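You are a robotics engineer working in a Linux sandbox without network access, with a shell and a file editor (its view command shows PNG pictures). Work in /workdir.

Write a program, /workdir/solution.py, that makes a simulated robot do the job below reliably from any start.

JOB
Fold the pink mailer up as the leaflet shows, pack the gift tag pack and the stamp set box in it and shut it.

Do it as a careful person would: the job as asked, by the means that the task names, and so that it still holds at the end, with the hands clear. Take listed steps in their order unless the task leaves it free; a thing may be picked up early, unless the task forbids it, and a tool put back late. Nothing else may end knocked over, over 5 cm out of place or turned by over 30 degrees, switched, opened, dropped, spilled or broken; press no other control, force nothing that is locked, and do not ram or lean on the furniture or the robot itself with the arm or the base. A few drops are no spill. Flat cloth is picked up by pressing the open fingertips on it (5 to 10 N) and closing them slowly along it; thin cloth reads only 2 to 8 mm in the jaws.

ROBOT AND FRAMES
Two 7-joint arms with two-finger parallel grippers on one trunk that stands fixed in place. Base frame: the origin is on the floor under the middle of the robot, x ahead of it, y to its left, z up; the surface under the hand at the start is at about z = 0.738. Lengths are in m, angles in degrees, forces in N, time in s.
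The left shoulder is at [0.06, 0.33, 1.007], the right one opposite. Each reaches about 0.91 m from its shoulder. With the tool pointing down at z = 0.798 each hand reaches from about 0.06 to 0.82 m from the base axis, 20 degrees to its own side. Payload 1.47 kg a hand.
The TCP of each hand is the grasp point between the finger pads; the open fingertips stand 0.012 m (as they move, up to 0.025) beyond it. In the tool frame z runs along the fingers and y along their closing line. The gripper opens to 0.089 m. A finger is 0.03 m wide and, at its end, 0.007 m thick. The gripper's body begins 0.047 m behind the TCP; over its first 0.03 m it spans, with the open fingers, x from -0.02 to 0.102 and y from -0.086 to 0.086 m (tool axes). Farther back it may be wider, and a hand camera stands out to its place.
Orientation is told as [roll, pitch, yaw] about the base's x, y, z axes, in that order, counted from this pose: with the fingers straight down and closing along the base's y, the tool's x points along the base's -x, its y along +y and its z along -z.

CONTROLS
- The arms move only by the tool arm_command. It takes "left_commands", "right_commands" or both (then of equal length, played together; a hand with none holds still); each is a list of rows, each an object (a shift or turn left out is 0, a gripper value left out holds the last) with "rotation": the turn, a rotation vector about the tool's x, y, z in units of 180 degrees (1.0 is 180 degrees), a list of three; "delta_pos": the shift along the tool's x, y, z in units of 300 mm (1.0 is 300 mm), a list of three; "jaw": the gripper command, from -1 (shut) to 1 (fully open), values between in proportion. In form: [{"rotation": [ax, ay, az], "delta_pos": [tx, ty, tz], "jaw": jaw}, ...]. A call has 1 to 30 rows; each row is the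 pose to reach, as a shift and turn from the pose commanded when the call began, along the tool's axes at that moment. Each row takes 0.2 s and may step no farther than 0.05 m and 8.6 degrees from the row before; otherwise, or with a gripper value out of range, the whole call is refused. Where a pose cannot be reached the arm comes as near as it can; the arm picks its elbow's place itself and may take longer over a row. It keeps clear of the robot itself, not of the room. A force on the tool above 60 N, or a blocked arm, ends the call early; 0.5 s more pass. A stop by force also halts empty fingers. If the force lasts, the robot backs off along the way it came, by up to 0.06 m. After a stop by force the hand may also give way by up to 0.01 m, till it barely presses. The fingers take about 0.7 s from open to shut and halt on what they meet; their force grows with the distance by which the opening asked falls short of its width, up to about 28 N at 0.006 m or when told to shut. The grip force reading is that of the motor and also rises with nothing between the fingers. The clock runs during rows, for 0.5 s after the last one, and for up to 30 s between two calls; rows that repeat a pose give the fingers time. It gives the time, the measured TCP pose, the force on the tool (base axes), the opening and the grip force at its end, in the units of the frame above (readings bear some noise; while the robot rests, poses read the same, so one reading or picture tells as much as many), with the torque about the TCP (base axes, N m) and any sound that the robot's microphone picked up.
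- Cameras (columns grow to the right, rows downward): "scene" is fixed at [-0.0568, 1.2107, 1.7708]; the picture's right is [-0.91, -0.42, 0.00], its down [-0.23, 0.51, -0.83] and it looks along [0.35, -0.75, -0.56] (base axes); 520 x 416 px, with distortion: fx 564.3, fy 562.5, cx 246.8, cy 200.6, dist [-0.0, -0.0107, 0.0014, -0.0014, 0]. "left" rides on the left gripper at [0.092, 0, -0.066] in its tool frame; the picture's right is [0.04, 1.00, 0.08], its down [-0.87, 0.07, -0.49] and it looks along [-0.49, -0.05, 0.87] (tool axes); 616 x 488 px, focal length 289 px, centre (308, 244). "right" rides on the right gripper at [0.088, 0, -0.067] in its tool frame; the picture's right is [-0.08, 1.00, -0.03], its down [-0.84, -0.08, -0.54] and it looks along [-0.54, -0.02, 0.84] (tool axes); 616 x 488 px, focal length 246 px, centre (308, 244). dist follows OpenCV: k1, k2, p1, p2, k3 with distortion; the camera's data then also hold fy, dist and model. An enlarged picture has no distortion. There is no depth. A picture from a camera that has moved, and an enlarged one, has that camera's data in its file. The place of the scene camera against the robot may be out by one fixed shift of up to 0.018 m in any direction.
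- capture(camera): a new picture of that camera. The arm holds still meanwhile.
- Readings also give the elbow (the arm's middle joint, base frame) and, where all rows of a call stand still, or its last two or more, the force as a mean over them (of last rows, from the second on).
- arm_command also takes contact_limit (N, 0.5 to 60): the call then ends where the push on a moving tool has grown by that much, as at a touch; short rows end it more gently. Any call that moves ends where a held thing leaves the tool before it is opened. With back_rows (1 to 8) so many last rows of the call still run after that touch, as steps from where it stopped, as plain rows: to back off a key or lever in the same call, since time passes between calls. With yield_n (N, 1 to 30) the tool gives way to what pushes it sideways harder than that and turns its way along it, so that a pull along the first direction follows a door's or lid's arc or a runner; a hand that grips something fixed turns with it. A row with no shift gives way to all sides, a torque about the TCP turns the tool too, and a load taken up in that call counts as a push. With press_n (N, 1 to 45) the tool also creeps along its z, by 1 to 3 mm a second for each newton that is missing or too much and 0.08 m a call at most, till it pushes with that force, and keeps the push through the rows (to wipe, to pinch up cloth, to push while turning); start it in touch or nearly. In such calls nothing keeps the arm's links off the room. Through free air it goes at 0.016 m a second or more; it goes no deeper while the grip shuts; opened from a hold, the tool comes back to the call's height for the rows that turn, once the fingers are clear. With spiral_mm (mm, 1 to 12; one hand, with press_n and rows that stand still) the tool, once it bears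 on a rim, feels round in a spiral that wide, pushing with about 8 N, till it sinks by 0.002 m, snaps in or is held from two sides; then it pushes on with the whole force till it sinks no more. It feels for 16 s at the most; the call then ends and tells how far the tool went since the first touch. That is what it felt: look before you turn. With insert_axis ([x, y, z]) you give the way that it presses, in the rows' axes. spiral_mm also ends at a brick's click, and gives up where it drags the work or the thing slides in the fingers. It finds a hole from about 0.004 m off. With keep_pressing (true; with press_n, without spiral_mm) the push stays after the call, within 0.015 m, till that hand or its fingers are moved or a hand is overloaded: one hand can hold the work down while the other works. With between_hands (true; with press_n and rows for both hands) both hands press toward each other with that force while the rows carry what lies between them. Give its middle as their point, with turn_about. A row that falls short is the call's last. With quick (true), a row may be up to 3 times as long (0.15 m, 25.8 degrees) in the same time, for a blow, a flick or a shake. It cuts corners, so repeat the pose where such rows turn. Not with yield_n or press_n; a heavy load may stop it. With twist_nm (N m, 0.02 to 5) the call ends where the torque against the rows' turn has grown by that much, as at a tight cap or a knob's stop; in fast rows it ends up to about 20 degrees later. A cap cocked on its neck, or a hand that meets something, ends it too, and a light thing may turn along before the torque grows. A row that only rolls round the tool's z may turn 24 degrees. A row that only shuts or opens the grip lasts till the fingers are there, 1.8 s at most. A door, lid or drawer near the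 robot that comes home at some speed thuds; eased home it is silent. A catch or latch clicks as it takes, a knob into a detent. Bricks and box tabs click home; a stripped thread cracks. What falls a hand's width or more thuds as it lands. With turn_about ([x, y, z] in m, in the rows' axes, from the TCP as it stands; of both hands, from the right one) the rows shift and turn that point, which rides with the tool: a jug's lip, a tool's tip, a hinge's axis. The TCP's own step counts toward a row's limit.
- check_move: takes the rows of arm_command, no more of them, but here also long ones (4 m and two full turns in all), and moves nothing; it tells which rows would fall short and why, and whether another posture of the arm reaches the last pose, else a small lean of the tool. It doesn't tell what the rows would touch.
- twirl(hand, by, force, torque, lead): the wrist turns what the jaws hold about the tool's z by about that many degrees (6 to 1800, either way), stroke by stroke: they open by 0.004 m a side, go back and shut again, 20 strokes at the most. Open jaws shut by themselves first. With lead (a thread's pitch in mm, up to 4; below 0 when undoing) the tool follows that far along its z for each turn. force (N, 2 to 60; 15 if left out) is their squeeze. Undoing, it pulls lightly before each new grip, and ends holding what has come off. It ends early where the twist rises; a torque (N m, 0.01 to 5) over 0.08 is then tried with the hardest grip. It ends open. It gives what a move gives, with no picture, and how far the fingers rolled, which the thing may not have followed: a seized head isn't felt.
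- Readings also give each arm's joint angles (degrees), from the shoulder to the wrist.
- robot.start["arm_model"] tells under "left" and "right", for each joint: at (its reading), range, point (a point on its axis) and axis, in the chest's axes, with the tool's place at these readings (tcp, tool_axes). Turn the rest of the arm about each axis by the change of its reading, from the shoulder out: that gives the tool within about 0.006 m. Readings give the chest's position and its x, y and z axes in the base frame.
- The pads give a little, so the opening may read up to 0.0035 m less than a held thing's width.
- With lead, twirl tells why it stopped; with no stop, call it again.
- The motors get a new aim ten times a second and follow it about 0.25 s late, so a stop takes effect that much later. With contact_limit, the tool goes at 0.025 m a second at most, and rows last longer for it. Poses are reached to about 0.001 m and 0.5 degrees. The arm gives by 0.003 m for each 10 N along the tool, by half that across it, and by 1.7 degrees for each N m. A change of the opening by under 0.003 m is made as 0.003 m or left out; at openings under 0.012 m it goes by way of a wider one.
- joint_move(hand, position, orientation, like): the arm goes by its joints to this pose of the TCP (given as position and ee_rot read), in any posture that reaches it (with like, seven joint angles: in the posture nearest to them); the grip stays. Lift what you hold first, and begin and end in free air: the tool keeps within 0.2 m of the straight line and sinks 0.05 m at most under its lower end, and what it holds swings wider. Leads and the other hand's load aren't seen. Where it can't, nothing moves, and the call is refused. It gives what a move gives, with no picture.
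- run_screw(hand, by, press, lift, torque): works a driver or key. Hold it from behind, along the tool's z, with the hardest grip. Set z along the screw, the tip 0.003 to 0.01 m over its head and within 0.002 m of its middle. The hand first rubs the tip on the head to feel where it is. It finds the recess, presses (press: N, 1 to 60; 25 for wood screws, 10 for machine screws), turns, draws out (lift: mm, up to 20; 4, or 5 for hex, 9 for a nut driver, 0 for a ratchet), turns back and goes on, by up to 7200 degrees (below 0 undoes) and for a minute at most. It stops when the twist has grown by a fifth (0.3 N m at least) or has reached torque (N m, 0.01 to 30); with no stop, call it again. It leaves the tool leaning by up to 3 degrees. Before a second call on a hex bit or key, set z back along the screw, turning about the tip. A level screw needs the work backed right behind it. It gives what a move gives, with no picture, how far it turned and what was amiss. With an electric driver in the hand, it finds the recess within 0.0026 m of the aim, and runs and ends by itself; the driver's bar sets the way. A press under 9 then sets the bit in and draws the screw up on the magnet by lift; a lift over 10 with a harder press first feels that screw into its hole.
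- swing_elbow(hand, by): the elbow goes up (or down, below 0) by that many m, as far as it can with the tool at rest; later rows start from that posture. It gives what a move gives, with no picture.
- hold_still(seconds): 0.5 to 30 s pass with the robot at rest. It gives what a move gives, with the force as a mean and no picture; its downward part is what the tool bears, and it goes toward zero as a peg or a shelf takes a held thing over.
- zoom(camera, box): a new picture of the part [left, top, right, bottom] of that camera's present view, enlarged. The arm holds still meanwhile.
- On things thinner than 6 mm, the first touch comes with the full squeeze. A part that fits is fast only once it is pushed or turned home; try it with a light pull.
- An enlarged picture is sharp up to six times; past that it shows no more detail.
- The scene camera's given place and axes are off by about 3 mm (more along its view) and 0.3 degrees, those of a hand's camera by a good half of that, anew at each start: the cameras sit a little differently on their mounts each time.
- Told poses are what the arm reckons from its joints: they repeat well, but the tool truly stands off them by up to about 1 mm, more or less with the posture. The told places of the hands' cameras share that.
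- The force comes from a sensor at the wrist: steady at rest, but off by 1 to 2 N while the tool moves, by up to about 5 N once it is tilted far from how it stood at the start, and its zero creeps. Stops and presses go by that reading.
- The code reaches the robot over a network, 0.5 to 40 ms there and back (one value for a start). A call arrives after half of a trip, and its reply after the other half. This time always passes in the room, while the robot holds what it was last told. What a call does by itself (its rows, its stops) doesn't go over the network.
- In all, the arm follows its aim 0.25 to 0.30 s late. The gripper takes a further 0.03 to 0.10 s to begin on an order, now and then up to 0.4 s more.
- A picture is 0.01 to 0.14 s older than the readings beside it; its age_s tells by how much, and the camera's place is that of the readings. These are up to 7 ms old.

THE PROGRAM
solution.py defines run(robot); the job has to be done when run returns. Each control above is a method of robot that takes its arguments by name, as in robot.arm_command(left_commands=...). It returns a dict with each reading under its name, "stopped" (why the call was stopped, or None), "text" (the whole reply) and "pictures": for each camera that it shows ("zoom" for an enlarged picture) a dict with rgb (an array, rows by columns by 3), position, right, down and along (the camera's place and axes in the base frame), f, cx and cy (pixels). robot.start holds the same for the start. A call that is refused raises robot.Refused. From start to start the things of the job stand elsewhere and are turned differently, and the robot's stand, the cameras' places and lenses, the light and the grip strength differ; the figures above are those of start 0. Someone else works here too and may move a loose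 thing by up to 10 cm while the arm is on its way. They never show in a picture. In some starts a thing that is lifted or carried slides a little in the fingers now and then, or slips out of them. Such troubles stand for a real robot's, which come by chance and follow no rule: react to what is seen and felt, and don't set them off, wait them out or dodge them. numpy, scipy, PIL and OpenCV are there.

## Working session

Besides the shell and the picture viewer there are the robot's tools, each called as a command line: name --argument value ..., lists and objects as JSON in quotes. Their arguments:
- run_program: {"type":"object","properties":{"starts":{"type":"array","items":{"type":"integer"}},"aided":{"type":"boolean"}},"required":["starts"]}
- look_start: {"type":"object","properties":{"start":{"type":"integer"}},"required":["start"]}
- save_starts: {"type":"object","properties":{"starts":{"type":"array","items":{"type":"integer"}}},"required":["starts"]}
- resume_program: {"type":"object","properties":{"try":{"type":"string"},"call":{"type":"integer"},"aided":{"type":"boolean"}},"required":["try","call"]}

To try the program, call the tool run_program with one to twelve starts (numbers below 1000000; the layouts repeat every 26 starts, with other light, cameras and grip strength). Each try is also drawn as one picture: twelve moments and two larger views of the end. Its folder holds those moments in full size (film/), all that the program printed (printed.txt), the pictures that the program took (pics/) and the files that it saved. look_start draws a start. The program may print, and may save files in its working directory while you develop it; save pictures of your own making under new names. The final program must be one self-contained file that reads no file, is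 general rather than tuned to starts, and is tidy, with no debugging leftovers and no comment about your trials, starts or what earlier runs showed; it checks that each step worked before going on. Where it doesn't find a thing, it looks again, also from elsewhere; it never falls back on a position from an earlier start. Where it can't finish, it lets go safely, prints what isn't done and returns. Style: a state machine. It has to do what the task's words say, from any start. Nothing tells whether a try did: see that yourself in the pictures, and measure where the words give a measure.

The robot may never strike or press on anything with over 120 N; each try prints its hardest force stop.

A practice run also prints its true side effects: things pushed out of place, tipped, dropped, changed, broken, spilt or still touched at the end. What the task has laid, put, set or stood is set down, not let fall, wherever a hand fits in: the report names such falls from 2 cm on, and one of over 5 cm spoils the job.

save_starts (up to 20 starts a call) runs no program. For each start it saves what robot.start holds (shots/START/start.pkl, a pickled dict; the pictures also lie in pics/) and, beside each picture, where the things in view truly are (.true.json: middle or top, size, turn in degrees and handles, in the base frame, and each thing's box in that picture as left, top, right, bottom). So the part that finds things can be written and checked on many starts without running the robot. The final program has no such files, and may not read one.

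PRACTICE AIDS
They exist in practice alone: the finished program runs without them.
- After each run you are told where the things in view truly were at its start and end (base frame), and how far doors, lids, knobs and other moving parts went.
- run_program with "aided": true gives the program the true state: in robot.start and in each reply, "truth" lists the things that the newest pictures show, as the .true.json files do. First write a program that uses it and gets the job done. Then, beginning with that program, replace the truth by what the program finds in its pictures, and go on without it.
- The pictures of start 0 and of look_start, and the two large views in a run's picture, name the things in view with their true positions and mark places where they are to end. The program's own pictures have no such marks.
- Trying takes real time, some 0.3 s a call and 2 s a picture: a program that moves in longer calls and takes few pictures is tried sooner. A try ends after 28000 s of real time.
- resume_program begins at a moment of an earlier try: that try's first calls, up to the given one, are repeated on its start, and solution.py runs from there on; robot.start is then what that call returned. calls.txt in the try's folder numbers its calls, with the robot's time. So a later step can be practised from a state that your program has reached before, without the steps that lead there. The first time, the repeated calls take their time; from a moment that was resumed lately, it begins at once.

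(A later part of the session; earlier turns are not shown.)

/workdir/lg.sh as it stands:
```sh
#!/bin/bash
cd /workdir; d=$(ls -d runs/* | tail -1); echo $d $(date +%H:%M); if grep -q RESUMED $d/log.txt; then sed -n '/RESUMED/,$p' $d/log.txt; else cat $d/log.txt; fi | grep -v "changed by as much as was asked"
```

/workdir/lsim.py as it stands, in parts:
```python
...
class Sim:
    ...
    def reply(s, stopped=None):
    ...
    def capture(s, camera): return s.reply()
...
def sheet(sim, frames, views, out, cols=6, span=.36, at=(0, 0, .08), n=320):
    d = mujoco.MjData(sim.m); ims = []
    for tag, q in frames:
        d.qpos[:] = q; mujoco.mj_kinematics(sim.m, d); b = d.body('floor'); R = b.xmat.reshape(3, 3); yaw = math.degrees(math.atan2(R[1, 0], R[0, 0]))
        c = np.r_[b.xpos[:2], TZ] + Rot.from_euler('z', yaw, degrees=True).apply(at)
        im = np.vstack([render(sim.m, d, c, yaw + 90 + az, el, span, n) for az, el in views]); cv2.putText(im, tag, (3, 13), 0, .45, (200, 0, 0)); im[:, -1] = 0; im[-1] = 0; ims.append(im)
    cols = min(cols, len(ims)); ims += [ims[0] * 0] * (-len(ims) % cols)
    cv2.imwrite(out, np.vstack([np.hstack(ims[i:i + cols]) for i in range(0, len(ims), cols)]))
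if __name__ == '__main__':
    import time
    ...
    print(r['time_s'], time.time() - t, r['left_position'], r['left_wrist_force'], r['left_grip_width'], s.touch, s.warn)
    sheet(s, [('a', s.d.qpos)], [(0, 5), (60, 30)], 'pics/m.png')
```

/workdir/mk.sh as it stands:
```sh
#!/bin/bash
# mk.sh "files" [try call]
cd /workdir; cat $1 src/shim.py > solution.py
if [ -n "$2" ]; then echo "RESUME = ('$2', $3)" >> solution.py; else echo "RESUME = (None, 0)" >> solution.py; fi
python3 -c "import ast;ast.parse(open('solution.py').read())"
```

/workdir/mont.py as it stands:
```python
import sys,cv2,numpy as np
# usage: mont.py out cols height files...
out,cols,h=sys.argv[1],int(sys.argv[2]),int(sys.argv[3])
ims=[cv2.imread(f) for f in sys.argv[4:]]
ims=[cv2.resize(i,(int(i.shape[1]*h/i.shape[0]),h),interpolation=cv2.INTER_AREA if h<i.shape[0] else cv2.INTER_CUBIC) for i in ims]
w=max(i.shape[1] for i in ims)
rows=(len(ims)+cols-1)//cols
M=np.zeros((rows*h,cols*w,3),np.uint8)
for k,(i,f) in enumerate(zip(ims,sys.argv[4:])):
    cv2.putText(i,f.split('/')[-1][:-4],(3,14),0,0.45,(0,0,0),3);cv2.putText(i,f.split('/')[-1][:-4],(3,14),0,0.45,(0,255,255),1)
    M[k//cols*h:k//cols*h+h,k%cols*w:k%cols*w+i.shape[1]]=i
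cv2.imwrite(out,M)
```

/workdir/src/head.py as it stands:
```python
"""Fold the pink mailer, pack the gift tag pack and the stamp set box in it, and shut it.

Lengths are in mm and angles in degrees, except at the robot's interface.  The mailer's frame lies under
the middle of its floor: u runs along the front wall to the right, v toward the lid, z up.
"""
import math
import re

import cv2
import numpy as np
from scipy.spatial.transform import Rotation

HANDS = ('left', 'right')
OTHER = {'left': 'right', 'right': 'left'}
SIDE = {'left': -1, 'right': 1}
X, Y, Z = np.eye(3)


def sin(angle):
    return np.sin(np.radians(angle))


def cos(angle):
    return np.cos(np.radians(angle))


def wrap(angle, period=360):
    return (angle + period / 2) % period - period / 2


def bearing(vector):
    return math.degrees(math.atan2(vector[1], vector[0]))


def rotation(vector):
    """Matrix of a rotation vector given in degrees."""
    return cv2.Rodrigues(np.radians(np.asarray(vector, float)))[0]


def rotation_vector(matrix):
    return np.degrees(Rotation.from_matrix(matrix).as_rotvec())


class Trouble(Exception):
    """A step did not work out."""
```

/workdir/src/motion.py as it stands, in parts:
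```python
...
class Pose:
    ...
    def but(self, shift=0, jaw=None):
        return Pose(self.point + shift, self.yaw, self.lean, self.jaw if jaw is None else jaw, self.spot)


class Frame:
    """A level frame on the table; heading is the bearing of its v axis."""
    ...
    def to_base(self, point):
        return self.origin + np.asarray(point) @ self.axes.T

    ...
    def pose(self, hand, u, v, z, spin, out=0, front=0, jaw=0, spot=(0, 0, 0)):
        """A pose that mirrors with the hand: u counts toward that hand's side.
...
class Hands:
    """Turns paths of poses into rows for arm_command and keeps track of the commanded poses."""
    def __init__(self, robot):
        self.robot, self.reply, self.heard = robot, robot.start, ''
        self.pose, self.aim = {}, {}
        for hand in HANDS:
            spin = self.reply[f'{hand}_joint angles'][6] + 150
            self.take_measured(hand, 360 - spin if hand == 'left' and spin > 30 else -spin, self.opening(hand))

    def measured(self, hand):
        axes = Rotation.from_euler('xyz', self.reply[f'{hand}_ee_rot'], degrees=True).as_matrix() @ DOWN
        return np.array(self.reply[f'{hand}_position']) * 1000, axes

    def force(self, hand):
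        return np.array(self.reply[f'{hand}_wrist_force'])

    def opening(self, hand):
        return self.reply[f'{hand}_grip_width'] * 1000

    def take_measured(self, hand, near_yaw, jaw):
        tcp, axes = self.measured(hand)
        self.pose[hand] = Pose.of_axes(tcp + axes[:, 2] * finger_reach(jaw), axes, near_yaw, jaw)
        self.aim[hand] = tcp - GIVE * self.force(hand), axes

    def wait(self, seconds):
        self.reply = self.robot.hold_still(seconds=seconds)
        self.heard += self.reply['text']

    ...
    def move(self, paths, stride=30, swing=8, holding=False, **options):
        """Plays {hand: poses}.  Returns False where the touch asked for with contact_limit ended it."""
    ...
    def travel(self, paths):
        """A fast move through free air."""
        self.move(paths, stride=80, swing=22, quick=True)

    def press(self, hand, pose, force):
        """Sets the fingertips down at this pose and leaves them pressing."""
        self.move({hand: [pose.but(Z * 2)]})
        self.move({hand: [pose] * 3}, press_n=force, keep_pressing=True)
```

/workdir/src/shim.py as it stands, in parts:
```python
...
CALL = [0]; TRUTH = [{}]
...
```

```bash
cd /workdir && python3 - <<'EOF'
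s=open('src/motion.py').read()
s=s.replace("""            spin = self.reply[f'{hand}_joint angles'][6] + 150
            self.take_measured(hand, 360 - spin if hand == 'left' and spin > 30 else -spin, self.opening(hand))
""","""            spin = 360 if self.reply[f'{hand}_joint angles'][6] > 0 else 0
            self.take_measured(hand, -SIDE[hand] * spin, self.opening(hand))
""")
open('src/motion.py','w').write(s)
EOF
cat > src/dev.py <<'EOF'
# ---- development only
_log = open('log.txt', 'w')
def log(*a): print(*a, file=_log, flush=True)
np.set_printoptions(precision=1, suppress=True, linewidth=200)
def truth(r): return {t['name'].replace('pink mailer ', ''): t for t in r.get('truth', [])}
def short(n): return ''.join(w[0] for w in n.split()) if ' ' in n else n
_seen = {}
def angles(r, full=False):
    t = truth(r); m = t.get('pink mailer'); out = []
    if m: out.append('M(%.0f %.0f %.0f) %.0f t%d' % (*np.array(m['centre']) * 1000, m['yaw'], m['tilt']))
    for k, v in sorted(t.items()):
        if 'now' in v and (abs(v['now'] - _seen.get(k, 0)) > 1.4 or full):
            _seen[k] = v['now']; out.append(f"{short(k)}={v['now']:.0f}")
    return ' '.join(out)
def st(job, tag, full=False):
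    H = job.hands; s = f"#{CALL[0]} {H.reply['time_s']:.0f}s {tag}"
    for h in HANDS:
        F = H.force(h) @ job.frame.axes; e = (H.measured(h)[0] - H.pose[h].tcp) @ job.frame.axes
        if np.linalg.norm(F) > 1.5 or np.linalg.norm(e) > 1.5: s += ' %s:F(%.0f %.0f %.0f)e(%.0f %.0f %.0f)' % (h[0].upper(), *F, *e)
        if abs(H.opening(h) - H.pose[h].jaw) > 0.8: s += ' %s:w%.1f' % (h[0].upper(), H.opening(h))
    extra = [l[:150] for l in H.reply['text'].split('\n') if l and not l.startswith(('left_', 'right_', 'chest', 'time_s', 'left joints', 'right joints'))]
    log(s, angles(TRUTH[0] or H.reply, full), *extra)
    if HOOK: HOOK[0](tag)
HOOK = []; CALL = [0]; TRUTH = [{}]


EOF
cat > src/job1.py <<'EOF'
class Job:
    def __init__(self, robot):
        self.robot, self.hands = robot, Hands(robot)
        self.angles = {}
        m = truth(robot.start)['pink mailer']
        self.table = m['centre'][2] * 1000 - 1.7
        self.look()
        self.first = 'left' if self.frame.origin[1] < 30 else 'right'

    def look(self):
        t = truth(TRUTH[0] or self.hands.reply); m = t['pink mailer']
        self.frame = Frame([m['centre'][0] * 1000, m['centre'][1] * 1000, self.table], wrap(m['yaw'] + 90))
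        self.angles.update({k: v['now'] for k, v in t.items() if 'now' in v})

    def go(self, hand, *poses, **options):
        return self.hands.move({hand: list(poses)}, **options)

    def parked(self, hand, spin, jaw=0):
        return self.frame.pose(hand, 220, -30, 170, spin, jaw=jaw)

    def on_front_wall(self, hand, angle, jaw, height=24):
        return self.frame.pose(hand, 42, -54 - height * cos(angle), 1.5 + height * sin(angle), 270, out=15, front=90 - angle, jaw=jaw)

    def grip_front_wall(self, hand):
        angle = self.angles['front wall']
        self.go(hand, self.on_front_wall(hand, angle, 40, 100), self.on_front_wall(hand, angle, 40), *[self.on_front_wall(hand, angle, 0)] * 2)
        st(self, 'gripped')

    def leave_front_wall(self, hand):
        self.go(hand, self.on_front_wall(hand, 80, 0), *[self.on_front_wall(hand, 80, 40)] * 2, self.on_front_wall(hand, 80, 40, 100))
        st(self, 'left')

    def fold_front_wall(self):
        pusher, holder = self.first, OTHER[self.first]
        tip = lambda v, z: self.frame.pose(pusher, 20, v, z, 180, front=50, spot=(15, 0, 0))
        def arc(angle):
            radius = np.interp(angle, [30, 60], [54, 46])
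            return tip(-54 - radius * cos(angle), 1.5 + radius * sin(angle))
        hold = lambda z: self.frame.pose(holder, -10, 30, z, 180, front=-12, jaw=65, spot=(14, 0, 0))
        self.hands.travel({pusher: [tip(-140, 70)], holder: [hold(40)]}); st(self, 'above')
        self.hands.press(holder, hold(3), 18); st(self, 'press')
        self.look()
        self.go(pusher, tip(-125, -10), *map(arc, range(-8, 135, 14)), stride=20); st(self, 'folded')
        self.hands.wait(7); st(self, 'held')
        self.go(pusher, arc(110), arc(90), arc(65), tip(-110, 90)); st(self, 'released')
        self.go(holder, hold(110))

    def fold_back_wall(self):
        pusher, holder = self.first, OTHER[self.first]
        self.look()
        def arc(angle, u=52):
            return self.frame.pose(pusher, u, 54 + 185 * cos(angle), 1.5 + 185 * sin(angle), np.interp(angle, [10, 60], [180, 90]), out=np.interp(angle, [5, 40, 130], [45, 70, 60]))
        self.hands.travel({pusher: [self.parked(pusher, 180), arc(20, 130)], holder: [self.on_front_wall(holder, 80, 40, 100)]})
        self.grip_front_wall(holder)
        angle = self.angles['front wall']
        self.hands.move({holder: [self.on_front_wall(holder, angle - 27, 0)], pusher: [arc(4, 110)]}); st(self, 'tipped')
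        self.go(pusher, arc(3)); st(self, 'under')
        self.leave_front_wall(holder)
        self.look()
        hold = lambda z: self.frame.pose(holder, 0, -5, z, 270, jaw=50)
        self.go(holder, hold(90)); self.hands.press(holder, hold(3), 15); st(self, 'press')
        self.go(pusher, *map(arc, range(10, 66, 11))); st(self, 'raised')
        self.go(pusher, arc(45), arc(30)); st(self, 'eased')
        side = lambda z: self.frame.pose(holder, 140, -15, z, 270, out=25, jaw=40, spot=(15, 0, 0))
        self.go(holder, hold(70), side(70)); self.look(); self.hands.press(holder, side(3), 15); st(self, 'press side')
        self.go(pusher, *map(arc, range(40, 91, 10))); st(self, 'upright')
        self.go(pusher, *map(arc, range(98, 129, 10))); st(self, 'folded')
        self.hands.wait(7); st(self, 'held')
        self.go(pusher, *map(arc, range(115, 60, -15)), arc(66, 160)); st(self, 'released')
        self.go(holder, side(100).but(self.frame.axes[:, 0] * SIDE[holder] * 30))

    def fold_ears(self, pusher):
        holder = OTHER[pusher]
        self.look()
        self.hands.travel({pusher: [self.parked(pusher, 0)], holder: [self.parked(holder, 270, 40)]})
        self.grip_front_wall(holder)
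        self.look()
        tip = lambda u, v, z=24: self.frame.pose(pusher, u, v, z, 0, out=55)
        self.hands.move({holder: [self.on_front_wall(holder, 86, 0)], pusher: [tip(165, 0, 80), tip(165, 92), tip(118, 92)]}); st(self, 'behind ear')
        self.go(pusher, tip(118, 70), tip(110, 45), tip(92, 22)); st(self, 'ear 90')
        self.go(pusher, tip(75, 12), tip(60, 18), tip(54, 30)); st(self, 'ear folded')
        self.hands.wait(3)
        self.go(pusher, tip(60, 15), tip(110, 10), tip(160, 0), tip(160, -85), tip(118, -85)); st(self, 'before ear')
        self.go(pusher, tip(118, -68), tip(110, -45), tip(94, -24)); st(self, 'ear 90')
        self.go(pusher, tip(75, -8), tip(60, -12), tip(55, -20)); st(self, 'ear folded')
        self.hands.wait(3)
        self.go(pusher, tip(60, -10), tip(110, -10), tip(160, 0, 40)); st(self, 'ears done')

    def roll_side_wall(self, pusher):
        holder = OTHER[pusher]
        self.look()
        tip = lambda u, z, out=45, jaw=0, v=-4: self.frame.pose(pusher, u, v, z, 0, out=out, front=5, jaw=jaw, spot=(0, -3, -1))
        self.hands.move({holder: [self.on_front_wall(holder, 78, 0).but(Z * 28)], pusher: [tip(235, 50), tip(235, 8)]}); st(self, 'lifted')
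        self.go(pusher, tip(196, 8)); st(self, 'under')
        arc = lambda a, **k: tip(88.3 + 106 * cos(a), 1.5 + 106 * sin(a), **k)
        self.hands.move({holder: [self.on_front_wall(holder, 78, 0), self.on_front_wall(holder, 90, 0)], pusher: [arc(8), arc(15)]}); st(self, 'lowered')
        self.go(pusher, arc(30), arc(45), arc(60), arc(75, out=40, jaw=25), arc(88, out=35, jaw=50)); st(self, 'upright')
        self.go(pusher, tip(70, 103, 33, 54), tip(55, 90, 30, 54), tip(46, 72, 26, 50)); st(self, 'level')
        self.go(pusher, tip(45, 58, 18, 45), tip(49, 44, 9, 39), stride=8); st(self, 'down')
        self.go(pusher, tip(58, 32, 3, 29), tip(68, 24, 0, 19), stride=8); st(self, 'nearly')
        self.go(pusher, *[tip(82, 22, 0, 0)] * 3); st(self, 'pinched')
        self.go(pusher, *[tip(67, 22, 0, 30)] * 2, tip(67, 85, 0, 30), tip(190, 120, 0, 30)); st(self, 'side done', True)

EOF
cat > ls1.py <<'EOF'
import sys, numpy as np, lsim, math
def load(*files):
    G = {}; exec(''.join(open('src/' + f + '.py').read() for f in files), G); G['log'] = print; return G
def attach(G, sim, quiet=False):
    def hook(tag):
        odd = {k: v for k, v in sim.touch.items() if v > .05 and (k[0].split(':')[1][:3] not in ('pad', 'tip') or ':' in k[1] or k[1] == 'table')}
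        if odd or sim.warn: print('      !', ' '.join('%s/%s=%.0f' % (k[0][0] + k[0][k[0].index(':'):], G['short'](k[1]), v) for k, v in odd.items()), *sim.warn)
        sim.touch = {}; sim.warn = set(); sim.frames.append(('%d %s' % (len(sim.frames), tag), sim.d.qpos.copy())); G['CALL'][0] = len(sim.frames)
    G['HOOK'].append(hook)
if __name__ == '__main__':
    G = load('head', 'dev', 'motion', 'job1')
    sim = lsim.Sim(edge=.35, x=.44); attach(G, sim)
    J = G['Job'](sim)
    try:
        J.hands.travel({h: [J.parked(h, 180)] for h in G['HANDS']})
        J.fold_front_wall(); J.fold_back_wall(); J.fold_ears('left'); J.roll_side_wall('left')
    finally:
        lsim.sheet(sim, sim.frames[2:16], [(35, 25)], 'pics/m.png', cols=5, span=.5, at=(0, .06, .08), n=280)
        lsim.sheet(sim, sim.frames[16:], [(-25, 30)], 'pics/n.png', cols=6, span=.36, at=(-.05, 0, .08), n=260)
EOF
time python3 ls1.py
```

```text
#0 4s above M(440 0 746) -90 t0
#1 6s press R:F(-0 2 18)e(0 0 0) M(440 0 746) -90 t0
#2 9s folded L:F(0 -7 7)e(0 -2 2) R:F(-0 2 18)e(-0 -0 -0) M(444 -0 746) -90 t0 fw=126 lfe=-4 rfe=-4
#3 16s held L:F(-0 -7 6)e(-0 -2 2) R:F(0 2 18)e(0 -0 -0) M(444 -0 746) -90 t0
#4 18s released R:F(0 2 18)e(0 -0 -0) M(444 -0 746) -90 t0 fw=75 lfe=-0 rfe=-0
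#5 23s gripped R:F(0 -1 2)e(0 -0 1) R:w2.9 M(444 -0 746) -90 t0
#6 25s tipped R:F(0 -0 2)e(0 -0 1) R:w2.9 M(444 -0 756) -90 t10 fw=58
#7 26s under R:F(0 -0 2)e(0 -0 1) R:w2.9 M(443 0 757) -90 t11
#8 28s left M(448 -12 746) -96 t0 fw=75
      ! l:riba/tf=2
#9 32s press R:F(0 0 15)e(0 0 0) M(448 -12 746) -96 t0
#10 35s raised R:F(0 0 15)e(0 -0 -0) M(448 -12 746) -96 t0
#11 37s eased R:F(0 0 15)e(0 -0 -0) M(448 -12 746) -96 t0
#12 42s press side R:F(4 -0 15)e(0 0 0) M(448 -12 746) -96 t0
#13 45s upright R:F(2 -0 16)e(-1 -0 -0) M(448 -11 746) -96 t0
#14 47s folded R:F(2 -0 16)e(-1 -0 -0) M(448 -11 746) -96 t0
#15 54s held R:F(1 -0 16)e(-1 -0 -0) M(448 -11 746) -96 t0
#16 57s released R:F(0 -0 16)e(-1 -0 -0) M(448 -11 746) -96 t0
#17 63s gripped R:F(0 -0 2)e(0 -0 1) R:w2.9 M(448 -11 746) -96 t0
#18 66s behind ear R:F(0 -0 2)e(0 -0 1) R:w2.9 M(448 -11 746) -96 t0 fw=86
      !  IK left
#19 67s ear 90 R:F(0 -0 2)e(0 -0 1) R:w2.9 M(448 -11 746) -96 t0
#20 68s ear folded R:F(0 -0 2)e(0 -0 1) R:w2.9 M(448 -11 746) -96 t0
#21 74s before ear R:w2.9 M(448 -11 746) -96 t0
#22 75s ear 90 L:F(-1 -1 -0)e(-0 -0 -0) R:F(1 1 1)e(0 0 0) R:w2.9 M(448 -12 746) -96 t0 lfe=82
#23 76s ear folded L:F(-2 1 -0)e(-1 0 -0) R:F(2 -1 1)e(1 -0 0) R:w2.9 M(447 -12 746) -96 t0 lfe=148
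#24 80s ears done R:w2.9 M(448 -11 746) -96 t0 lfe=82
#25 82s lifted R:w2.9 M(447 -11 769) -96 t6 fw=72
      !  IK left
#26 83s under R:w2.9 M(448 -12 769) -96 t5 liw=2 low=4 lwt=2
      ! l:ribb/liw=2
#27 84s lowered R:F(1 -0 1)e(0 -0 1) R:w2.9 M(448 -11 747) -96 t0 fw=90 liw=5 low=19 lwt=6
      ! l:ribb/liw=2
#28 86s upright R:w2.9 M(448 -12 747) -96 t0 lfe=89 low=85
      ! l:ribb/liw=2
#29 87s level L:F(-1 0 3)e(-1 0 1) R:F(1 -0 1)e(1 -0 0) R:w2.9 M(448 -12 746) -96 t0 liw=21 low=90 lwt=63
#30 88s down L:F(-1 0 4)e(0 0 1) R:w2.9 M(448 -12 746) -96 t0 liw=25 low=88 lwt=100
#31 90s nearly L:F(-0 0 3)e(0 0 0) R:w2.9 M(448 -12 746) -96 t0 liw=67 low=89
#32 91s pinched L:F(0 -0 9)e(0 -0 2) L:w9.4 R:w2.9 M(448 -12 746) -96 t0 liw=90 lwt=90 heard: a click
#33 93s side done R:w2.9 M(448 -12 746) -96 t0 bw=0 fw=90 lbe=-0 lfe=90 liw=90 llw=-0 low=90 lwt=90 lid=-0 rbe=-0 rfe=-0 riw=-0 rlw=-0 row=0 rwt=-0 tf=-0
      !  IK left
real	0m15.555s
user	0m15.569s
sys	0m0.092s
```

```bash
cd /workdir && python3 - <<'EOF'
s=open('src/job1.py').read()
s=s.replace("np.interp(angle, [10, 60], [180, 90]), out=np.interp(angle, [5, 40, 130], [45, 70, 60]))","90, out=np.interp(angle, [10, 20, 60, 130], [72, 80, 75, 60]))")
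s=s.replace("[self.parked(pusher, 180), arc(20, 130)]","[self.parked(pusher, 120), arc(30, 130)]")
s=s.replace("angle - 27, 0)], pusher: [arc(4, 110)]","angle - 38, 0)], pusher: [arc(10, 100)]")
s=s.replace("self.go(pusher, arc(3)); st(self, 'under')","self.go(pusher, arc(9), arc(18)); st(self, 'under')")
s=s.replace("range(10, 66, 11)","range(25, 66, 10)")
open('src/job1.py','w').write(s)
EOF
python3 ls1.py | head -30
```

```text
#0 4s above M(440 0 746) -90 t0
#1 6s press R:F(-0 2 18)e(0 0 0) M(440 0 746) -90 t0
#2 9s folded L:F(0 -7 7)e(0 -2 2) R:F(-0 2 18)e(-0 -0 -0) M(444 -0 746) -90 t0 fw=126 lfe=-4 rfe=-4
#3 16s held L:F(-0 -7 6)e(-0 -2 2) R:F(0 2 18)e(0 -0 -0) M(444 -0 746) -90 t0
#4 18s released R:F(0 2 18)e(0 -0 -0) M(444 -0 746) -90 t0 fw=75 lfe=-0 rfe=-0
#5 23s gripped R:F(0 -1 2)e(0 -0 1) R:w2.9 M(444 -0 746) -90 t0
#6 25s tipped R:F(0 0 2)e(0 0 1) R:w2.9 M(440 -0 768) -90 t24 fw=60
#7 26s under R:F(0 0 2)e(0 0 1) R:w2.9 M(440 -0 769) -90 t24
#8 29s left M(439 0 763) -90 t18 fw=74
      ! l:body/llw=3 l:arma/llw=1
#9 32s press R:F(1 1 15)e(0 0 0) M(438 -1 746) -89 t0 bw=17 lid=9 tf=2
      ! l:arma/llw=3
#10 34s raised R:F(0 0 15)e(-0 -0 -0) M(438 -1 746) -89 t0 bw=59 lid=14
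      ! l:riba/tf=2
#11 36s eased R:F(0 0 15)e(-0 -0 -0) M(438 -1 746) -89 t0 bw=32 lid=5
      ! l:riba/tf=2
#12 40s press side R:F(4 0 15)e(0 0 0) M(436 -1 747) -89 t0
#13 43s upright R:F(1 -1 16)e(-1 -0 -0) M(434 -0 748) -88 t1 bw=83 lid=14
      ! l:riba/tf=2
#14 45s folded R:F(-0 -1 17)e(-2 -0 -0) M(429 1 746) -86 t0 bw=116 lid=21
      ! l:riba/tf=2 r:plate/rlw=3
#15 52s held R:F(-0 -0 17)e(-2 -0 -0) M(428 1 746) -86 t0
#16 55s released R:F(-0 -0 17)e(-2 -0 -0) M(428 1 746) -86 t0 bw=67 lid=9 tf=-0
      ! l:riba/tf=1 r:plate/rlw=3
#17 61s gripped R:F(0 -0 2)e(0 -0 1) R:w2.9 M(428 1 746) -86 t0
#18 64s behind ear R:F(0 -0 2)e(0 -0 1) R:w2.9 M(428 1 746) -86 t0 fw=86
      !  IK left
#19 65s ear 90 R:F(1 -1 2)e(0 -0 1) R:w2.9 M(428 1 746) -86 t0 bw=71 lbe=85
#20 66s ear folded L:F(-1 -2 0)e(-0 -1 0) R:F(1 1 2)e(0 0 1) R:w2.9 M(430 0 746) -86 t0 bw=58 lbe=147
#21 72s before ear R:w2.9 M(429 1 746) -86 t0 bw=67 lbe=82
```

View /workdir/pics/m.png

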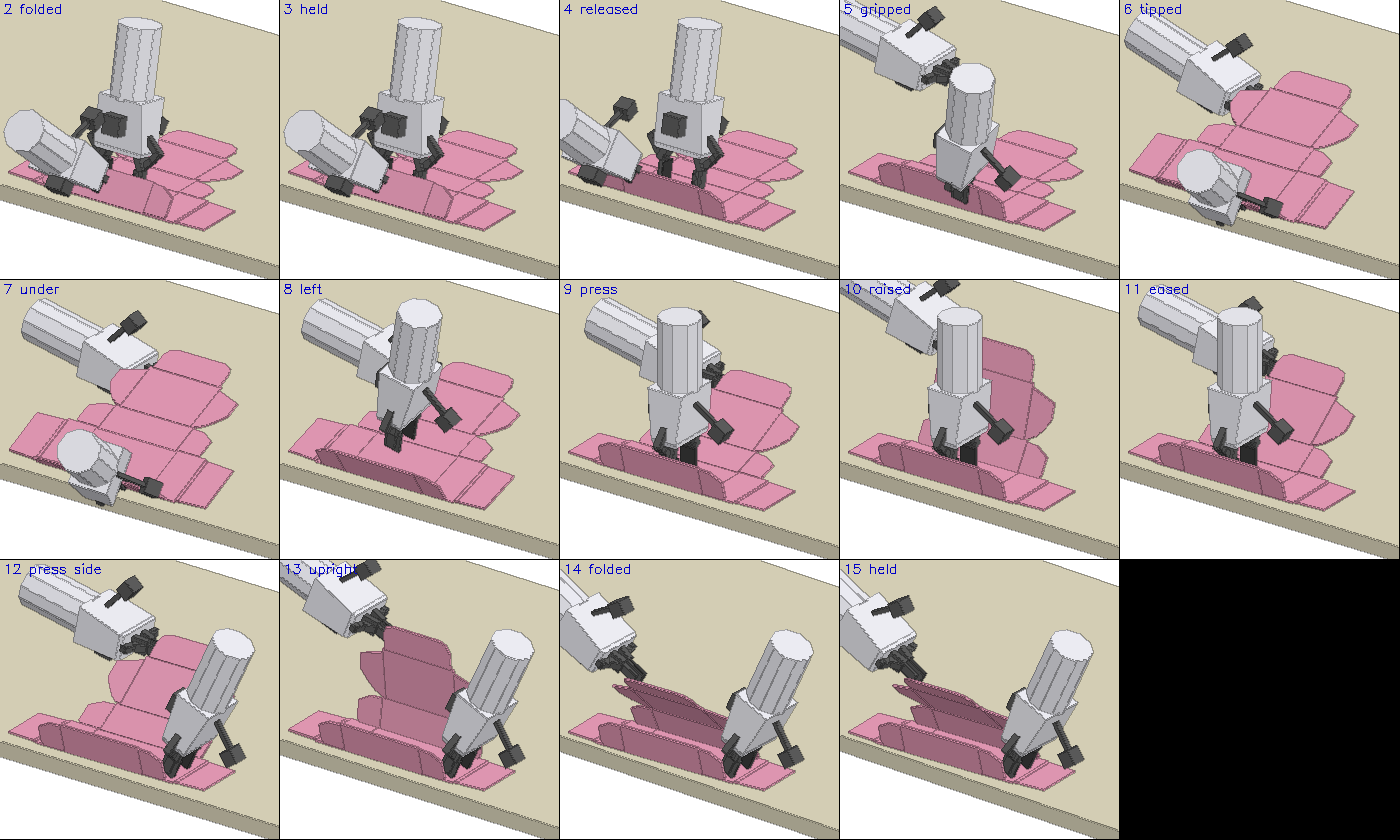

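```bash
cd /workdir && python3 - <<'EOF'
s=open('src/job1.py').read()
s=s.replace("def arc(angle, u=52):","def arc(angle, u=54):").replace("54 + 185 * cos(angle), 1.5 + 185 * sin(angle)","54 + 195 * cos(angle), 1.5 + 195 * sin(angle)")
s=s.replace("140, -15, z, 270, out=25, jaw=40","142, -8, z, 270, out=35, jaw=55").replace("side(3), 15)","side(3), 22)").replace("range(98, 129, 10)","range(101, 135, 11)")
s=s.replace("    def fold_front_wall(self):","""    def slide(self, middle, turn):
        start = self.frame.to_base([0, 25, 0])
        def poses(share, z):
            frame = Frame(start + (middle - start) * share, turn * (share - 0.5))
            return {hand: frame.pose(hand, 110, 0, z, 180) for hand in HANDS}
        path = lambda *stops: {hand: [poses(*stop)[hand] for stop in stops] for hand in HANDS}
        self.hands.travel(path((0, 30), (0, 30)))
        self.hands.move(path((0, 3)))
        self.hands.move(path((0, 3), (0, 3), (0, 3), *[(share, 3) for share in np.linspace(0, 1, 7)]), stride=15, press_n=10); st(self, 'slid')
        self.hands.move(path((1, 40)))
        self.look()

    def fold_front_wall(self):""")
open('src/job1.py','w').write(s)
s=open('src/shim.py').read().replace("CALL = [0]; TRUTH = [{}]\n","")
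open('src/shim.py','w').write(s)
EOF
cat > src/r1.py <<'EOF'
def run(robot):
    J = Job(robot); H = J.hands
    H.travel({h: [J.parked(h, 180)] for h in HANDS}); robot.capture(camera='scene'); st(J, 'parked', True)
    J.slide(np.array([455, 16, J.table]), -5)
    J.fold_front_wall(); J.fold_back_wall(); J.fold_ears('left'); J.roll_side_wall('left')
EOF
python3 ls1.py | sed -n 9,24p; ./mk.sh "src/head.py src/dev.py src/motion.py src/job1.py src/r1.py"
```

```text
#8 29s left M(444 -1 760) -90 t15 fw=74
      ! l:arma/llw=2
#9 32s press R:F(1 1 15)e(0 0 0) M(444 -1 746) -90 t0 bw=17 lid=9 tf=2
#10 34s raised R:F(0 1 15)e(-0 -0 -0) M(444 -1 746) -90 t0 bw=58 lid=16
      ! l:riba/tf=2
#11 36s eased R:F(0 0 15)e(-0 -0 -0) M(444 -1 746) -90 t0 bw=31 lid=6
      ! l:riba/tf=2
#12 40s press side R:F(6 -0 22)e(0 0 0) M(442 0 746) -90 t0
#13 43s upright R:F(4 -0 24)e(-1 -0 -0) M(441 1 748) -90 t1 bw=82 lid=16
      ! l:riba/tf=2
#14 45s folded R:F(3 -0 25)e(-2 -0 -0) M(440 2 746) -89 t0 bw=119 lid=26
      ! l:riba/tf=2
#15 52s held R:F(1 -0 26)e(-3 0 -0) M(440 2 746) -89 t0
#16 55s released R:F(1 -0 26)e(-3 0 -0) M(440 2 746) -89 t0 bw=69 lid=11 tf=-0
      ! l:riba/tf=1
#17 61s gripped R:F(0 -0 2)e(0 -0 1) R:w2.9 M(440 2 746) -89 t0
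```

run_program --starts '[7]' --aided true

```text
start 7: the program ran to its end; ended at 113 s after 54 calls; force stops 0; side effects: swap box front is still touched; picture: runs/014_start7/film.png
truly, at the start (base frame, m): pink mailer middle [0.512, 0.016, 0.751], turned -84.0 degrees; gift tag pack middle [0.59, 0.325, 0.758], turned 155.0 degrees; pink mailer inside top [0.516, 0.016, 0.752], turned -84.0 degrees; stamp set box middle [0.516, -0.27, 0.757], turned 103.0 degrees; pink mailer right front ear middle [0.441, -0.101, 0.751], turned to -0.0 degrees (shut 90.0, open 0.0); pink mailer right inner wall middle [0.531, -0.169, 0.751], turned to 0.0 degrees (shut 90.0, open 0.0); pink mailer right wall top middle [0.528, -0.136, 0.751], turned to 0.0 degrees (shut 90.0, open 0.0); pink mailer left front ear middle [0.418, 0.115, 0.751], turned to -0.0 degrees (shut 90.0, open 0.0); pink mailer left wall top middle [0.497, 0.168, 0.751], turned to 0.0 degrees (shut 90.0, open 0.0); pink mailer left inner wall middle [0.493, 0.201, 0.751], turned to 0.0 degrees (shut 90.0, open 0.0); pink mailer right outer wall middle [0.524, -0.103, 0.751], turned to -0.0 degrees (shut 90.0, open 0.0); pink mailer left outer wall middle [0.5, 0.134, 0.751], turned to -0.0 degrees (shut 90.0, open 0.0); pink mailer left back ear middle [0.584, 0.132, 0.751], turned to 0.0 degrees (shut 90.0, open 0.0); pink mailer front wall middle [0.428, 0.007, 0.751], turned to 0.0 degrees (shut 90.0, open 0.0); pink mailer right back ear middle [0.606, -0.084, 0.751], turned to 0.0 degrees (shut 90.0, open 0.0); pink mailer back wall middle [0.596, 0.024, 0.751], turned to -0.0 degrees (shut 90.0, open 0.0)
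truly, at the end (base frame, m): pink mailer middle [0.444, 0.02, 0.751], turned -92.0 degrees; gift tag pack middle [0.59, 0.325, 0.758], turned 155.0 degrees; pink mailer inside top [0.448, 0.02, 0.752], turned -92.0 degrees; stamp set box middle [0.516, -0.27, 0.757], turned 103.0 degrees; pink mailer front wall middle [0.389, 0.023, 0.781], turned to 89.9 degrees (shut 90.0, open 0.0); pink mailer right front ear middle [0.385, -0.086, 0.78], turned to -0.1 degrees (shut 90.0, open 0.0); pink mailer right outer wall middle [0.439, -0.098, 0.751], turned to 0.4 degrees (shut 90.0, open 0.0); pink mailer left wall top middle [0.448, 0.147, 0.801], turned to 56.3 degrees (shut 90.0, open 0.0); pink mailer left inner wall middle [0.447, 0.124, 0.824], turned to 32.8 degrees (shut 90.0, open 0.0); pink mailer right wall top middle [0.438, -0.132, 0.752], turned to 0.4 degrees (shut 90.0, open 0.0); pink mailer left front ear middle [0.416, 0.108, 0.78], turned to 86.2 degrees (shut 90.0, open 0.0); pink mailer back wall middle [0.528, 0.017, 0.751], turned to -0.0 degrees (shut 90.0, open 0.0); pink mailer right inner wall middle [0.437, -0.166, 0.752], turned to -0.0 degrees (shut 90.0, open 0.0); pink mailer left outer wall middle [0.448, 0.129, 0.774], turned to 49.7 degrees (shut 90.0, open 0.0); pink mailer right back ear middle [0.523, -0.091, 0.751], turned to 0.4 degrees (shut 90.0, open 0.0); pink mailer left back ear middle [0.531, 0.126, 0.751], turned to 0.4 degrees (shut 90.0, open 0.0)
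truly, parts that move: pink mailer right front ear turns from 90 (shut) to 0 (open) degrees: -0 at the start, -0.1 to -0 on the way, -0.1 at the end; pink mailer right inner wall turns from 90 (shut) to 0 (open) degrees: 0 at the start, 0 to 0 on the way, -0 at the end; pink mailer right wall top turns from 90 (shut) to 0 (open) degrees: 0 at the start, 0 to 0.4 on the way, 0.4 at the end; pink mailer left front ear turns from 90 (shut) to 0 (open) degrees: -0 at the start, -0 to 149.1 on the way, 86.2 at the end; pink mailer left wall top turns from 90 (shut) to 0 (open) degrees: 0 at the start, 0 to 100.2 on the way, 56.3 at the end; pink mailer left inner wall turns from 90 (shut) to 0 (open) degrees: 0 at the start, 0 to 62.3 on the way, 32.8 at the end; pink mailer right outer wall turns from 90 (shut) to 0 (open) degrees: -0 at the start, -0 to 1 on the way, 0.4 at the end; pink mailer left outer wall turns from 90 (shut) to 0 (open) degrees: -0 at the start, -0 to 90.4 on the way, 49.7 at the end
```

```bash
cd /workdir && ./lg.sh
```

```text
runs/014_start7 04:03
#2 2s parked M(512 16 751) -84 t0 fw=0 lbe=0 lfe=-0 liw=0 low=-0 lwt=0 rbe=0 rfe=-0 riw=0 rlw=0 row=-0 rwt=0
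#5 9s slid L:F(-2 3 9)e(0 0 0) R:F(2 3 11)e(0 0 0) M(437 15 751) -89 t0
#7 11s above L:F(-0 1 0)e(1 1 1) M(436 15 751) -89 t0
#9 14s press L:F(0 0 0)e(1 0 1) R:F(4 -2 18)e(0 0 0) R:w66.8 M(437 16 751) -89 t0
#10 18s folded L:F(0 -4 1)e(0 -2 0) R:F(3 0 18)e(-0 3 -0) R:w66.8 M(439 17 751) -89 t0 fw=129
#11 25s held L:F(0 -3 1)e(0 -2 0) R:F(3 0 18)e(-0 3 -0) R:w66.8 M(439 17 751) -89 t0
#12 27s released L:F(0 0 0)e(0 1 -1) R:F(3 0 18)e(-0 3 -0) R:w66.8 M(439 17 751) -89 t0 fw=76
#16 34s gripped R:w2.9 M(438 16 751) -89 t0
#17 36s tipped L:F(-1 0 -0)e(-2 1 0) R:F(-0 1 1)e(-1 0 0) R:w2.9 M(439 17 756) -90 t6 fw=44
#18 37s under L:F(-3 1 0)e(-1 1 1) R:F(3 -0 4)e(1 -0 1) R:w3.2 M(439 11 761) -92 t11 fw=48
#19 40s left M(440 14 751) -92 t0 fw=76
#22 44s press R:F(3 -3 17)e(0 0 0) R:w51.6 M(441 15 751) -92 t0
#23 47s raised L:F(-1 0 0)e(2 -2 -1) R:F(2 -3 15)e(0 0 0) R:w51.2 M(441 15 751) -92 t0
#24 48s eased R:F(2 -3 15)e(0 0 0) R:w51.2 M(441 15 751) -92 t0
#28 54s press side R:F(6 -4 22)e(0 0 0) R:w55.9 M(443 18 751) -92 t0
#29 57s upright R:F(6 -3 22)e(-1 0 0) R:w56.4 M(444 19 751) -92 t0
#30 60s folded R:F(6 -2 22)e(-0 0 0) R:w56.4 M(444 19 751) -92 t0
#31 67s held R:F(6 -3 22)e(-0 0 0) R:w56.4 M(444 19 751) -92 t0
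#32 70s released R:F(6 -3 21)e(-1 0 0) R:w56.4 M(444 19 751) -92 t0
#36 78s gripped R:w2.9 M(443 19 751) -92 t0
#37 82s behind ear L:F(0 0 0)e(1 -1 -0) R:w2.9 M(443 20 751) -92 t0 fw=86
#38 83s ear 90 R:w2.9 M(443 20 751) -92 t0
#39 84s ear folded R:w2.9 M(443 20 751) -92 t0
#41 90s before ear R:w2.9 M(443 20 751) -92 t0
#42 91s ear 90 R:w3.2 M(443 20 751) -92 t0 lfe=86
#43 92s ear folded R:w2.9 M(443 21 751) -92 t0 lfe=149
#45 97s ears done L:F(0 -0 0)e(-1 -0 1) R:w2.9 M(443 20 751) -92 t0 lfe=85
#46 99s lifted R:w2.9 M(443 21 773) -92 t5 fw=73
#47 100s under R:w2.9 M(443 20 773) -92 t5 liw=2 low=6 lwt=3
#48 101s lowered R:F(1 -0 2)e(-0 -1 1) R:w2.9 M(444 21 751) -92 t0 fw=90 liw=7 low=18 lwt=8
#49 103s upright R:w2.9 M(443 20 751) -92 t0 lfe=89 low=85 lwt=7
#50 105s level L:F(0 -0 2)e(-1 -0 1) R:w2.9 M(444 20 751) -92 t0 liw=12 low=90 lwt=70
#51 106s down L:F(-0 0 4)e(1 -0 0) R:w2.9 M(444 20 751) -92 t0 liw=22 lwt=100
#52 108s nearly L:F(0 -2 15)e(2 1 7) L:w21.6 R:F(3 0 -0)e(1 -0 0) R:w3.2 M(444 19 751) -93 t0 liw=59
#53 110s pinched L:F(3 -2 20)e(5 1 10) L:w20.4 R:F(2 0 -1)e(1 -0 0) R:w3.2 M(444 20 751) -93 t0 liw=62 lwt=98
#54 113s side done R:w2.9 M(444 20 751) -92 t0 bw=-0 fw=90 lbe=0 lfe=86 liw=33 low=50 lwt=56 rbe=0 rfe=-0 riw=-0 row=0 rwt=0
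real time 171
```

```bash
cd /workdir && cat > src/r2.py <<'EOF'
class Stop(Exception): pass
def peek(J, hand, point, half=60, cam=None):
    pic = J.robot.capture(camera=cam or hand)['pictures'][cam or hand]
    d = point / 1000 - np.array(pic['position']); z = d @ pic['along']
    c = pic['f'] * (d @ pic['right']) / z + pic['cx']; r = pic['f'] * (d @ pic['down']) / z + pic['cy']; k = pic['f'] * half / 1000 / z
    h, w = pic['rgb'].shape[:2]
    J.robot.zoom(camera=cam or hand, box=[max(0, int(c - k * 1.25)), max(0, int(r - k)), min(w, int(c + k * 1.25)), min(h, int(r + k))])
def run(robot):
    J = Job(robot); H = J.hands
    def hook(tag):
        if tag == 'pinched': raise Stop
    HOOK.append(hook)
    H.travel({h: [J.parked(h, 180)] for h in HANDS}); robot.capture(camera='scene'); st(J, 'parked', True)
    J.slide(np.array([455, 16, J.table]), -5)
    try: J.fold_front_wall(); J.fold_back_wall(); J.fold_ears('left'); J.roll_side_wall('left')
    except Stop: pass
    log({k: v for k, v in truth(H.reply).items() if 'left' in k and 'wall' in k})
    J.go('right', *[J.on_front_wall('right', 90, 40)] * 3, J.on_front_wall('right', 90, 40, 100)); st(J, 'let go', True)
    H.travel({'right': [J.frame.pose('right', 60, 130, 40, 30, out=10, jaw=80)]})
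    peek(J, 'left', J.frame.to_base([-75, 0, 20]), 70)
    peek(J, 'scene', J.frame.to_base([-75, 0, 40]), 90)
    H.travel({'right': [J.frame.pose('right', -20, 80, 20, 215, front=-30, jaw=88)]})
    peek(J, 'right', J.frame.to_base([-75, 0, 40]), 70)
EOF
./mk.sh "src/head.py src/dev.py src/motion.py src/job1.py src/r2.py" 014_start7 53
```

```text
(no output)
```

resume_program --try "014_start7" --call 53 --aided true

```text
start 7: the program ran to its end; ended at 117 s after 9 calls; force stops 0; side effects: swap box back is still touched; swap box left side is still touched; swap box left inner is still touched; picture: runs/015_start7/film.png
truly, at the start (base frame, m): pink mailer middle [0.512, 0.016, 0.751], turned -84.0 degrees; gift tag pack middle [0.59, 0.325, 0.758], turned 155.0 degrees; pink mailer inside top [0.516, 0.016, 0.752], turned -84.0 degrees; stamp set box middle [0.516, -0.27, 0.757], turned 103.0 degrees; pink mailer right front ear middle [0.441, -0.101, 0.751], turned to -0.0 degrees (shut 90.0, open 0.0); pink mailer right inner wall middle [0.531, -0.169, 0.751], turned to 0.0 degrees (shut 90.0, open 0.0); pink mailer right wall top middle [0.528, -0.136, 0.751], turned to 0.0 degrees (shut 90.0, open 0.0); pink mailer left front ear middle [0.418, 0.115, 0.751], turned to -0.0 degrees (shut 90.0, open 0.0); pink mailer left wall top middle [0.497, 0.168, 0.751], turned to 0.0 degrees (shut 90.0, open 0.0); pink mailer left inner wall middle [0.493, 0.201, 0.751], turned to 0.0 degrees (shut 90.0, open 0.0); pink mailer right outer wall middle [0.524, -0.103, 0.751], turned to -0.0 degrees (shut 90.0, open 0.0); pink mailer left outer wall middle [0.5, 0.134, 0.751], turned to -0.0 degrees (shut 90.0, open 0.0);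 pink mailer left back ear middle [0.584, 0.132, 0.751], turned to 0.0 degrees (shut 90.0, open 0.0); pink mailer front wall middle [0.428, 0.007, 0.751], turned to 0.0 degrees (shut 90.0, open 0.0); pink mailer right back ear middle [0.606, -0.084, 0.751], turned to 0.0 degrees (shut 90.0, open 0.0); pink mailer back wall middle [0.596, 0.024, 0.751], turned to -0.0 degrees (shut 90.0, open 0.0)
truly, at the end (base frame, m): pink mailer middle [0.444, 0.02, 0.751], turned -93.0 degrees; gift tag pack middle [0.59, 0.325, 0.758], turned 155.0 degrees; pink mailer inside top [0.448, 0.02, 0.752], turned -93.0 degrees; pink mailer left wall top middle [0.448, 0.105, 0.811], turned to 96.2 degrees (shut 90.0, open 0.0); pink mailer left inner wall middle [0.447, 0.092, 0.783], turned to 65.2 degrees (shut 90.0, open 0.0); pink mailer left outer wall middle [0.448, 0.109, 0.782], turned to 89.0 degrees (shut 90.0, open 0.0); pink mailer back wall middle [0.528, 0.016, 0.751], turned to -0.0 degrees (shut 90.0, open 0.0); pink mailer lid middle [0.611, 0.012, 0.751], turned to 0.2 degrees (shut 90.0, open 0.0); pink mailer left back ear middle [0.532, 0.125, 0.751], turned to 0.4 degrees (shut 90.0, open 0.0); pink mailer front wall middle [0.39, 0.022, 0.781], turned to 89.8 degrees (shut 90.0, open 0.0); pink mailer left lid wing middle [0.616, 0.111, 0.751], turned to 0.4 degrees (shut 90.0, open 0.0); pink mailer right back ear middle [0.522, -0.093, 0.751], turned to 0.4 degrees (shut 90.0, open 0.0); pink mailer right lid wing middle [0.607, -0.087, 0.751], turned to 0.2 degrees (shut 90.0, open 0.0); pink mailer tuck flap middle [0.69, 0.008, 0.751], turned to 0.3 degrees (shut 90.0, open 0.0); pink mailer right outer wall middle [0.438, -0.099, 0.751], turned to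 0.4 degrees (shut 90.0, open 0.0); pink mailer right front ear middle [0.385, -0.086, 0.78], turned to -0.1 degrees (shut 90.0, open 0.0)
truly, parts that move: pink mailer right front ear turns from 90 (shut) to 0 (open) degrees: -0 at the start, -0.1 to -0 on the way, -0.1 at the end; pink mailer right inner wall turns from 90 (shut) to 0 (open) degrees: 0 at the start, 0 to 0 on the way, -0 at the end; pink mailer right wall top turns from 90 (shut) to 0 (open) degrees: 0 at the start, 0 to 0.4 on the way, 0.4 at the end; pink mailer left front ear turns from 90 (shut) to 0 (open) degrees: -0 at the start, -0 to 149.1 on the way, 89.4 at the end; pink mailer left wall top turns from 90 (shut) to 0 (open) degrees: 0 at the start, 0 to 100.2 on the way, 96.2 at the end; pink mailer left inner wall turns from 90 (shut) to 0 (open) degrees: 0 at the start, 0 to 65.2 on the way, 65.2 at the end; pink mailer right outer wall turns from 90 (shut) to 0 (open) degrees: -0 at the start, -0 to 1 on the way, 0.4 at the end; pink mailer left outer wall turns from 90 (shut) to 0 (open) degrees: -0 at the start, -0 to 90.4 on the way, 89 at the end
```

```bash
cd /workdir && ./lg.sh; d=$(ls -d runs/* | tail -1); ls $d/pics; python3 mont.py pics/m.png 3 420 $d/pics/*zoom.png
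```

```text
runs/015_start7 04:08
=== RESUMED
#53 110s pinched L:F(3 -2 20)e(5 1 10) L:w20.4 R:F(2 0 -1)e(1 -0 0) R:w3.2 M(444 20 751) -93 t0 liw=62 lwt=98
{'left wall top': {'name': 'pink mailer left wall top', 'centre': [0.448, 0.105, 0.811], 'moves': 'turns', 'axis': [1.0, -0.05, 0.0], 'pivot': [0.448, 0.109, 0.812], 'now': 98.3, 'shut_open': [90.0, 0.0]}, 'left inner wall': {'name': 'pink mailer left inner wall', 'centre': [0.447, 0.092, 0.783], 'handles': [[0.447, 0.084, 0.762]], 'moves': 'turns', 'axis': [1.0, -0.05, 0.0], 'pivot': [0.448, 0.102, 0.811], 'now': 62.3, 'shut_open': [90.0, 0.0]}, 'left outer wall': {'name': 'pink mailer left outer wall', 'centre': [0.448, 0.108, 0.782], 'moves': 'turns', 'axis': [1.0, -0.05, 0.0], 'pivot': [0.448, 0.108, 0.751], 'now': 89.1, 'shut_open': [90.0, 0.0]}}
#54 112s let go L:F(2 -2 20)e(5 1 10) L:w20.4 M(444 20 751) -93 t0 bw=-0 fw=90 lbe=0 lfe=89 liw=63 llw=0 low=89 lwt=98 rfe=-0 riw=-0 row=0 rwt=0
real time 15
075_left.json
075_left.png
076_zoom.json
076_zoom.png
077_scene.json
077_scene.png
078_zoom.json
078_zoom.png
080_right.json
080_right.png
081_zoom.json
081_zoom.png
```

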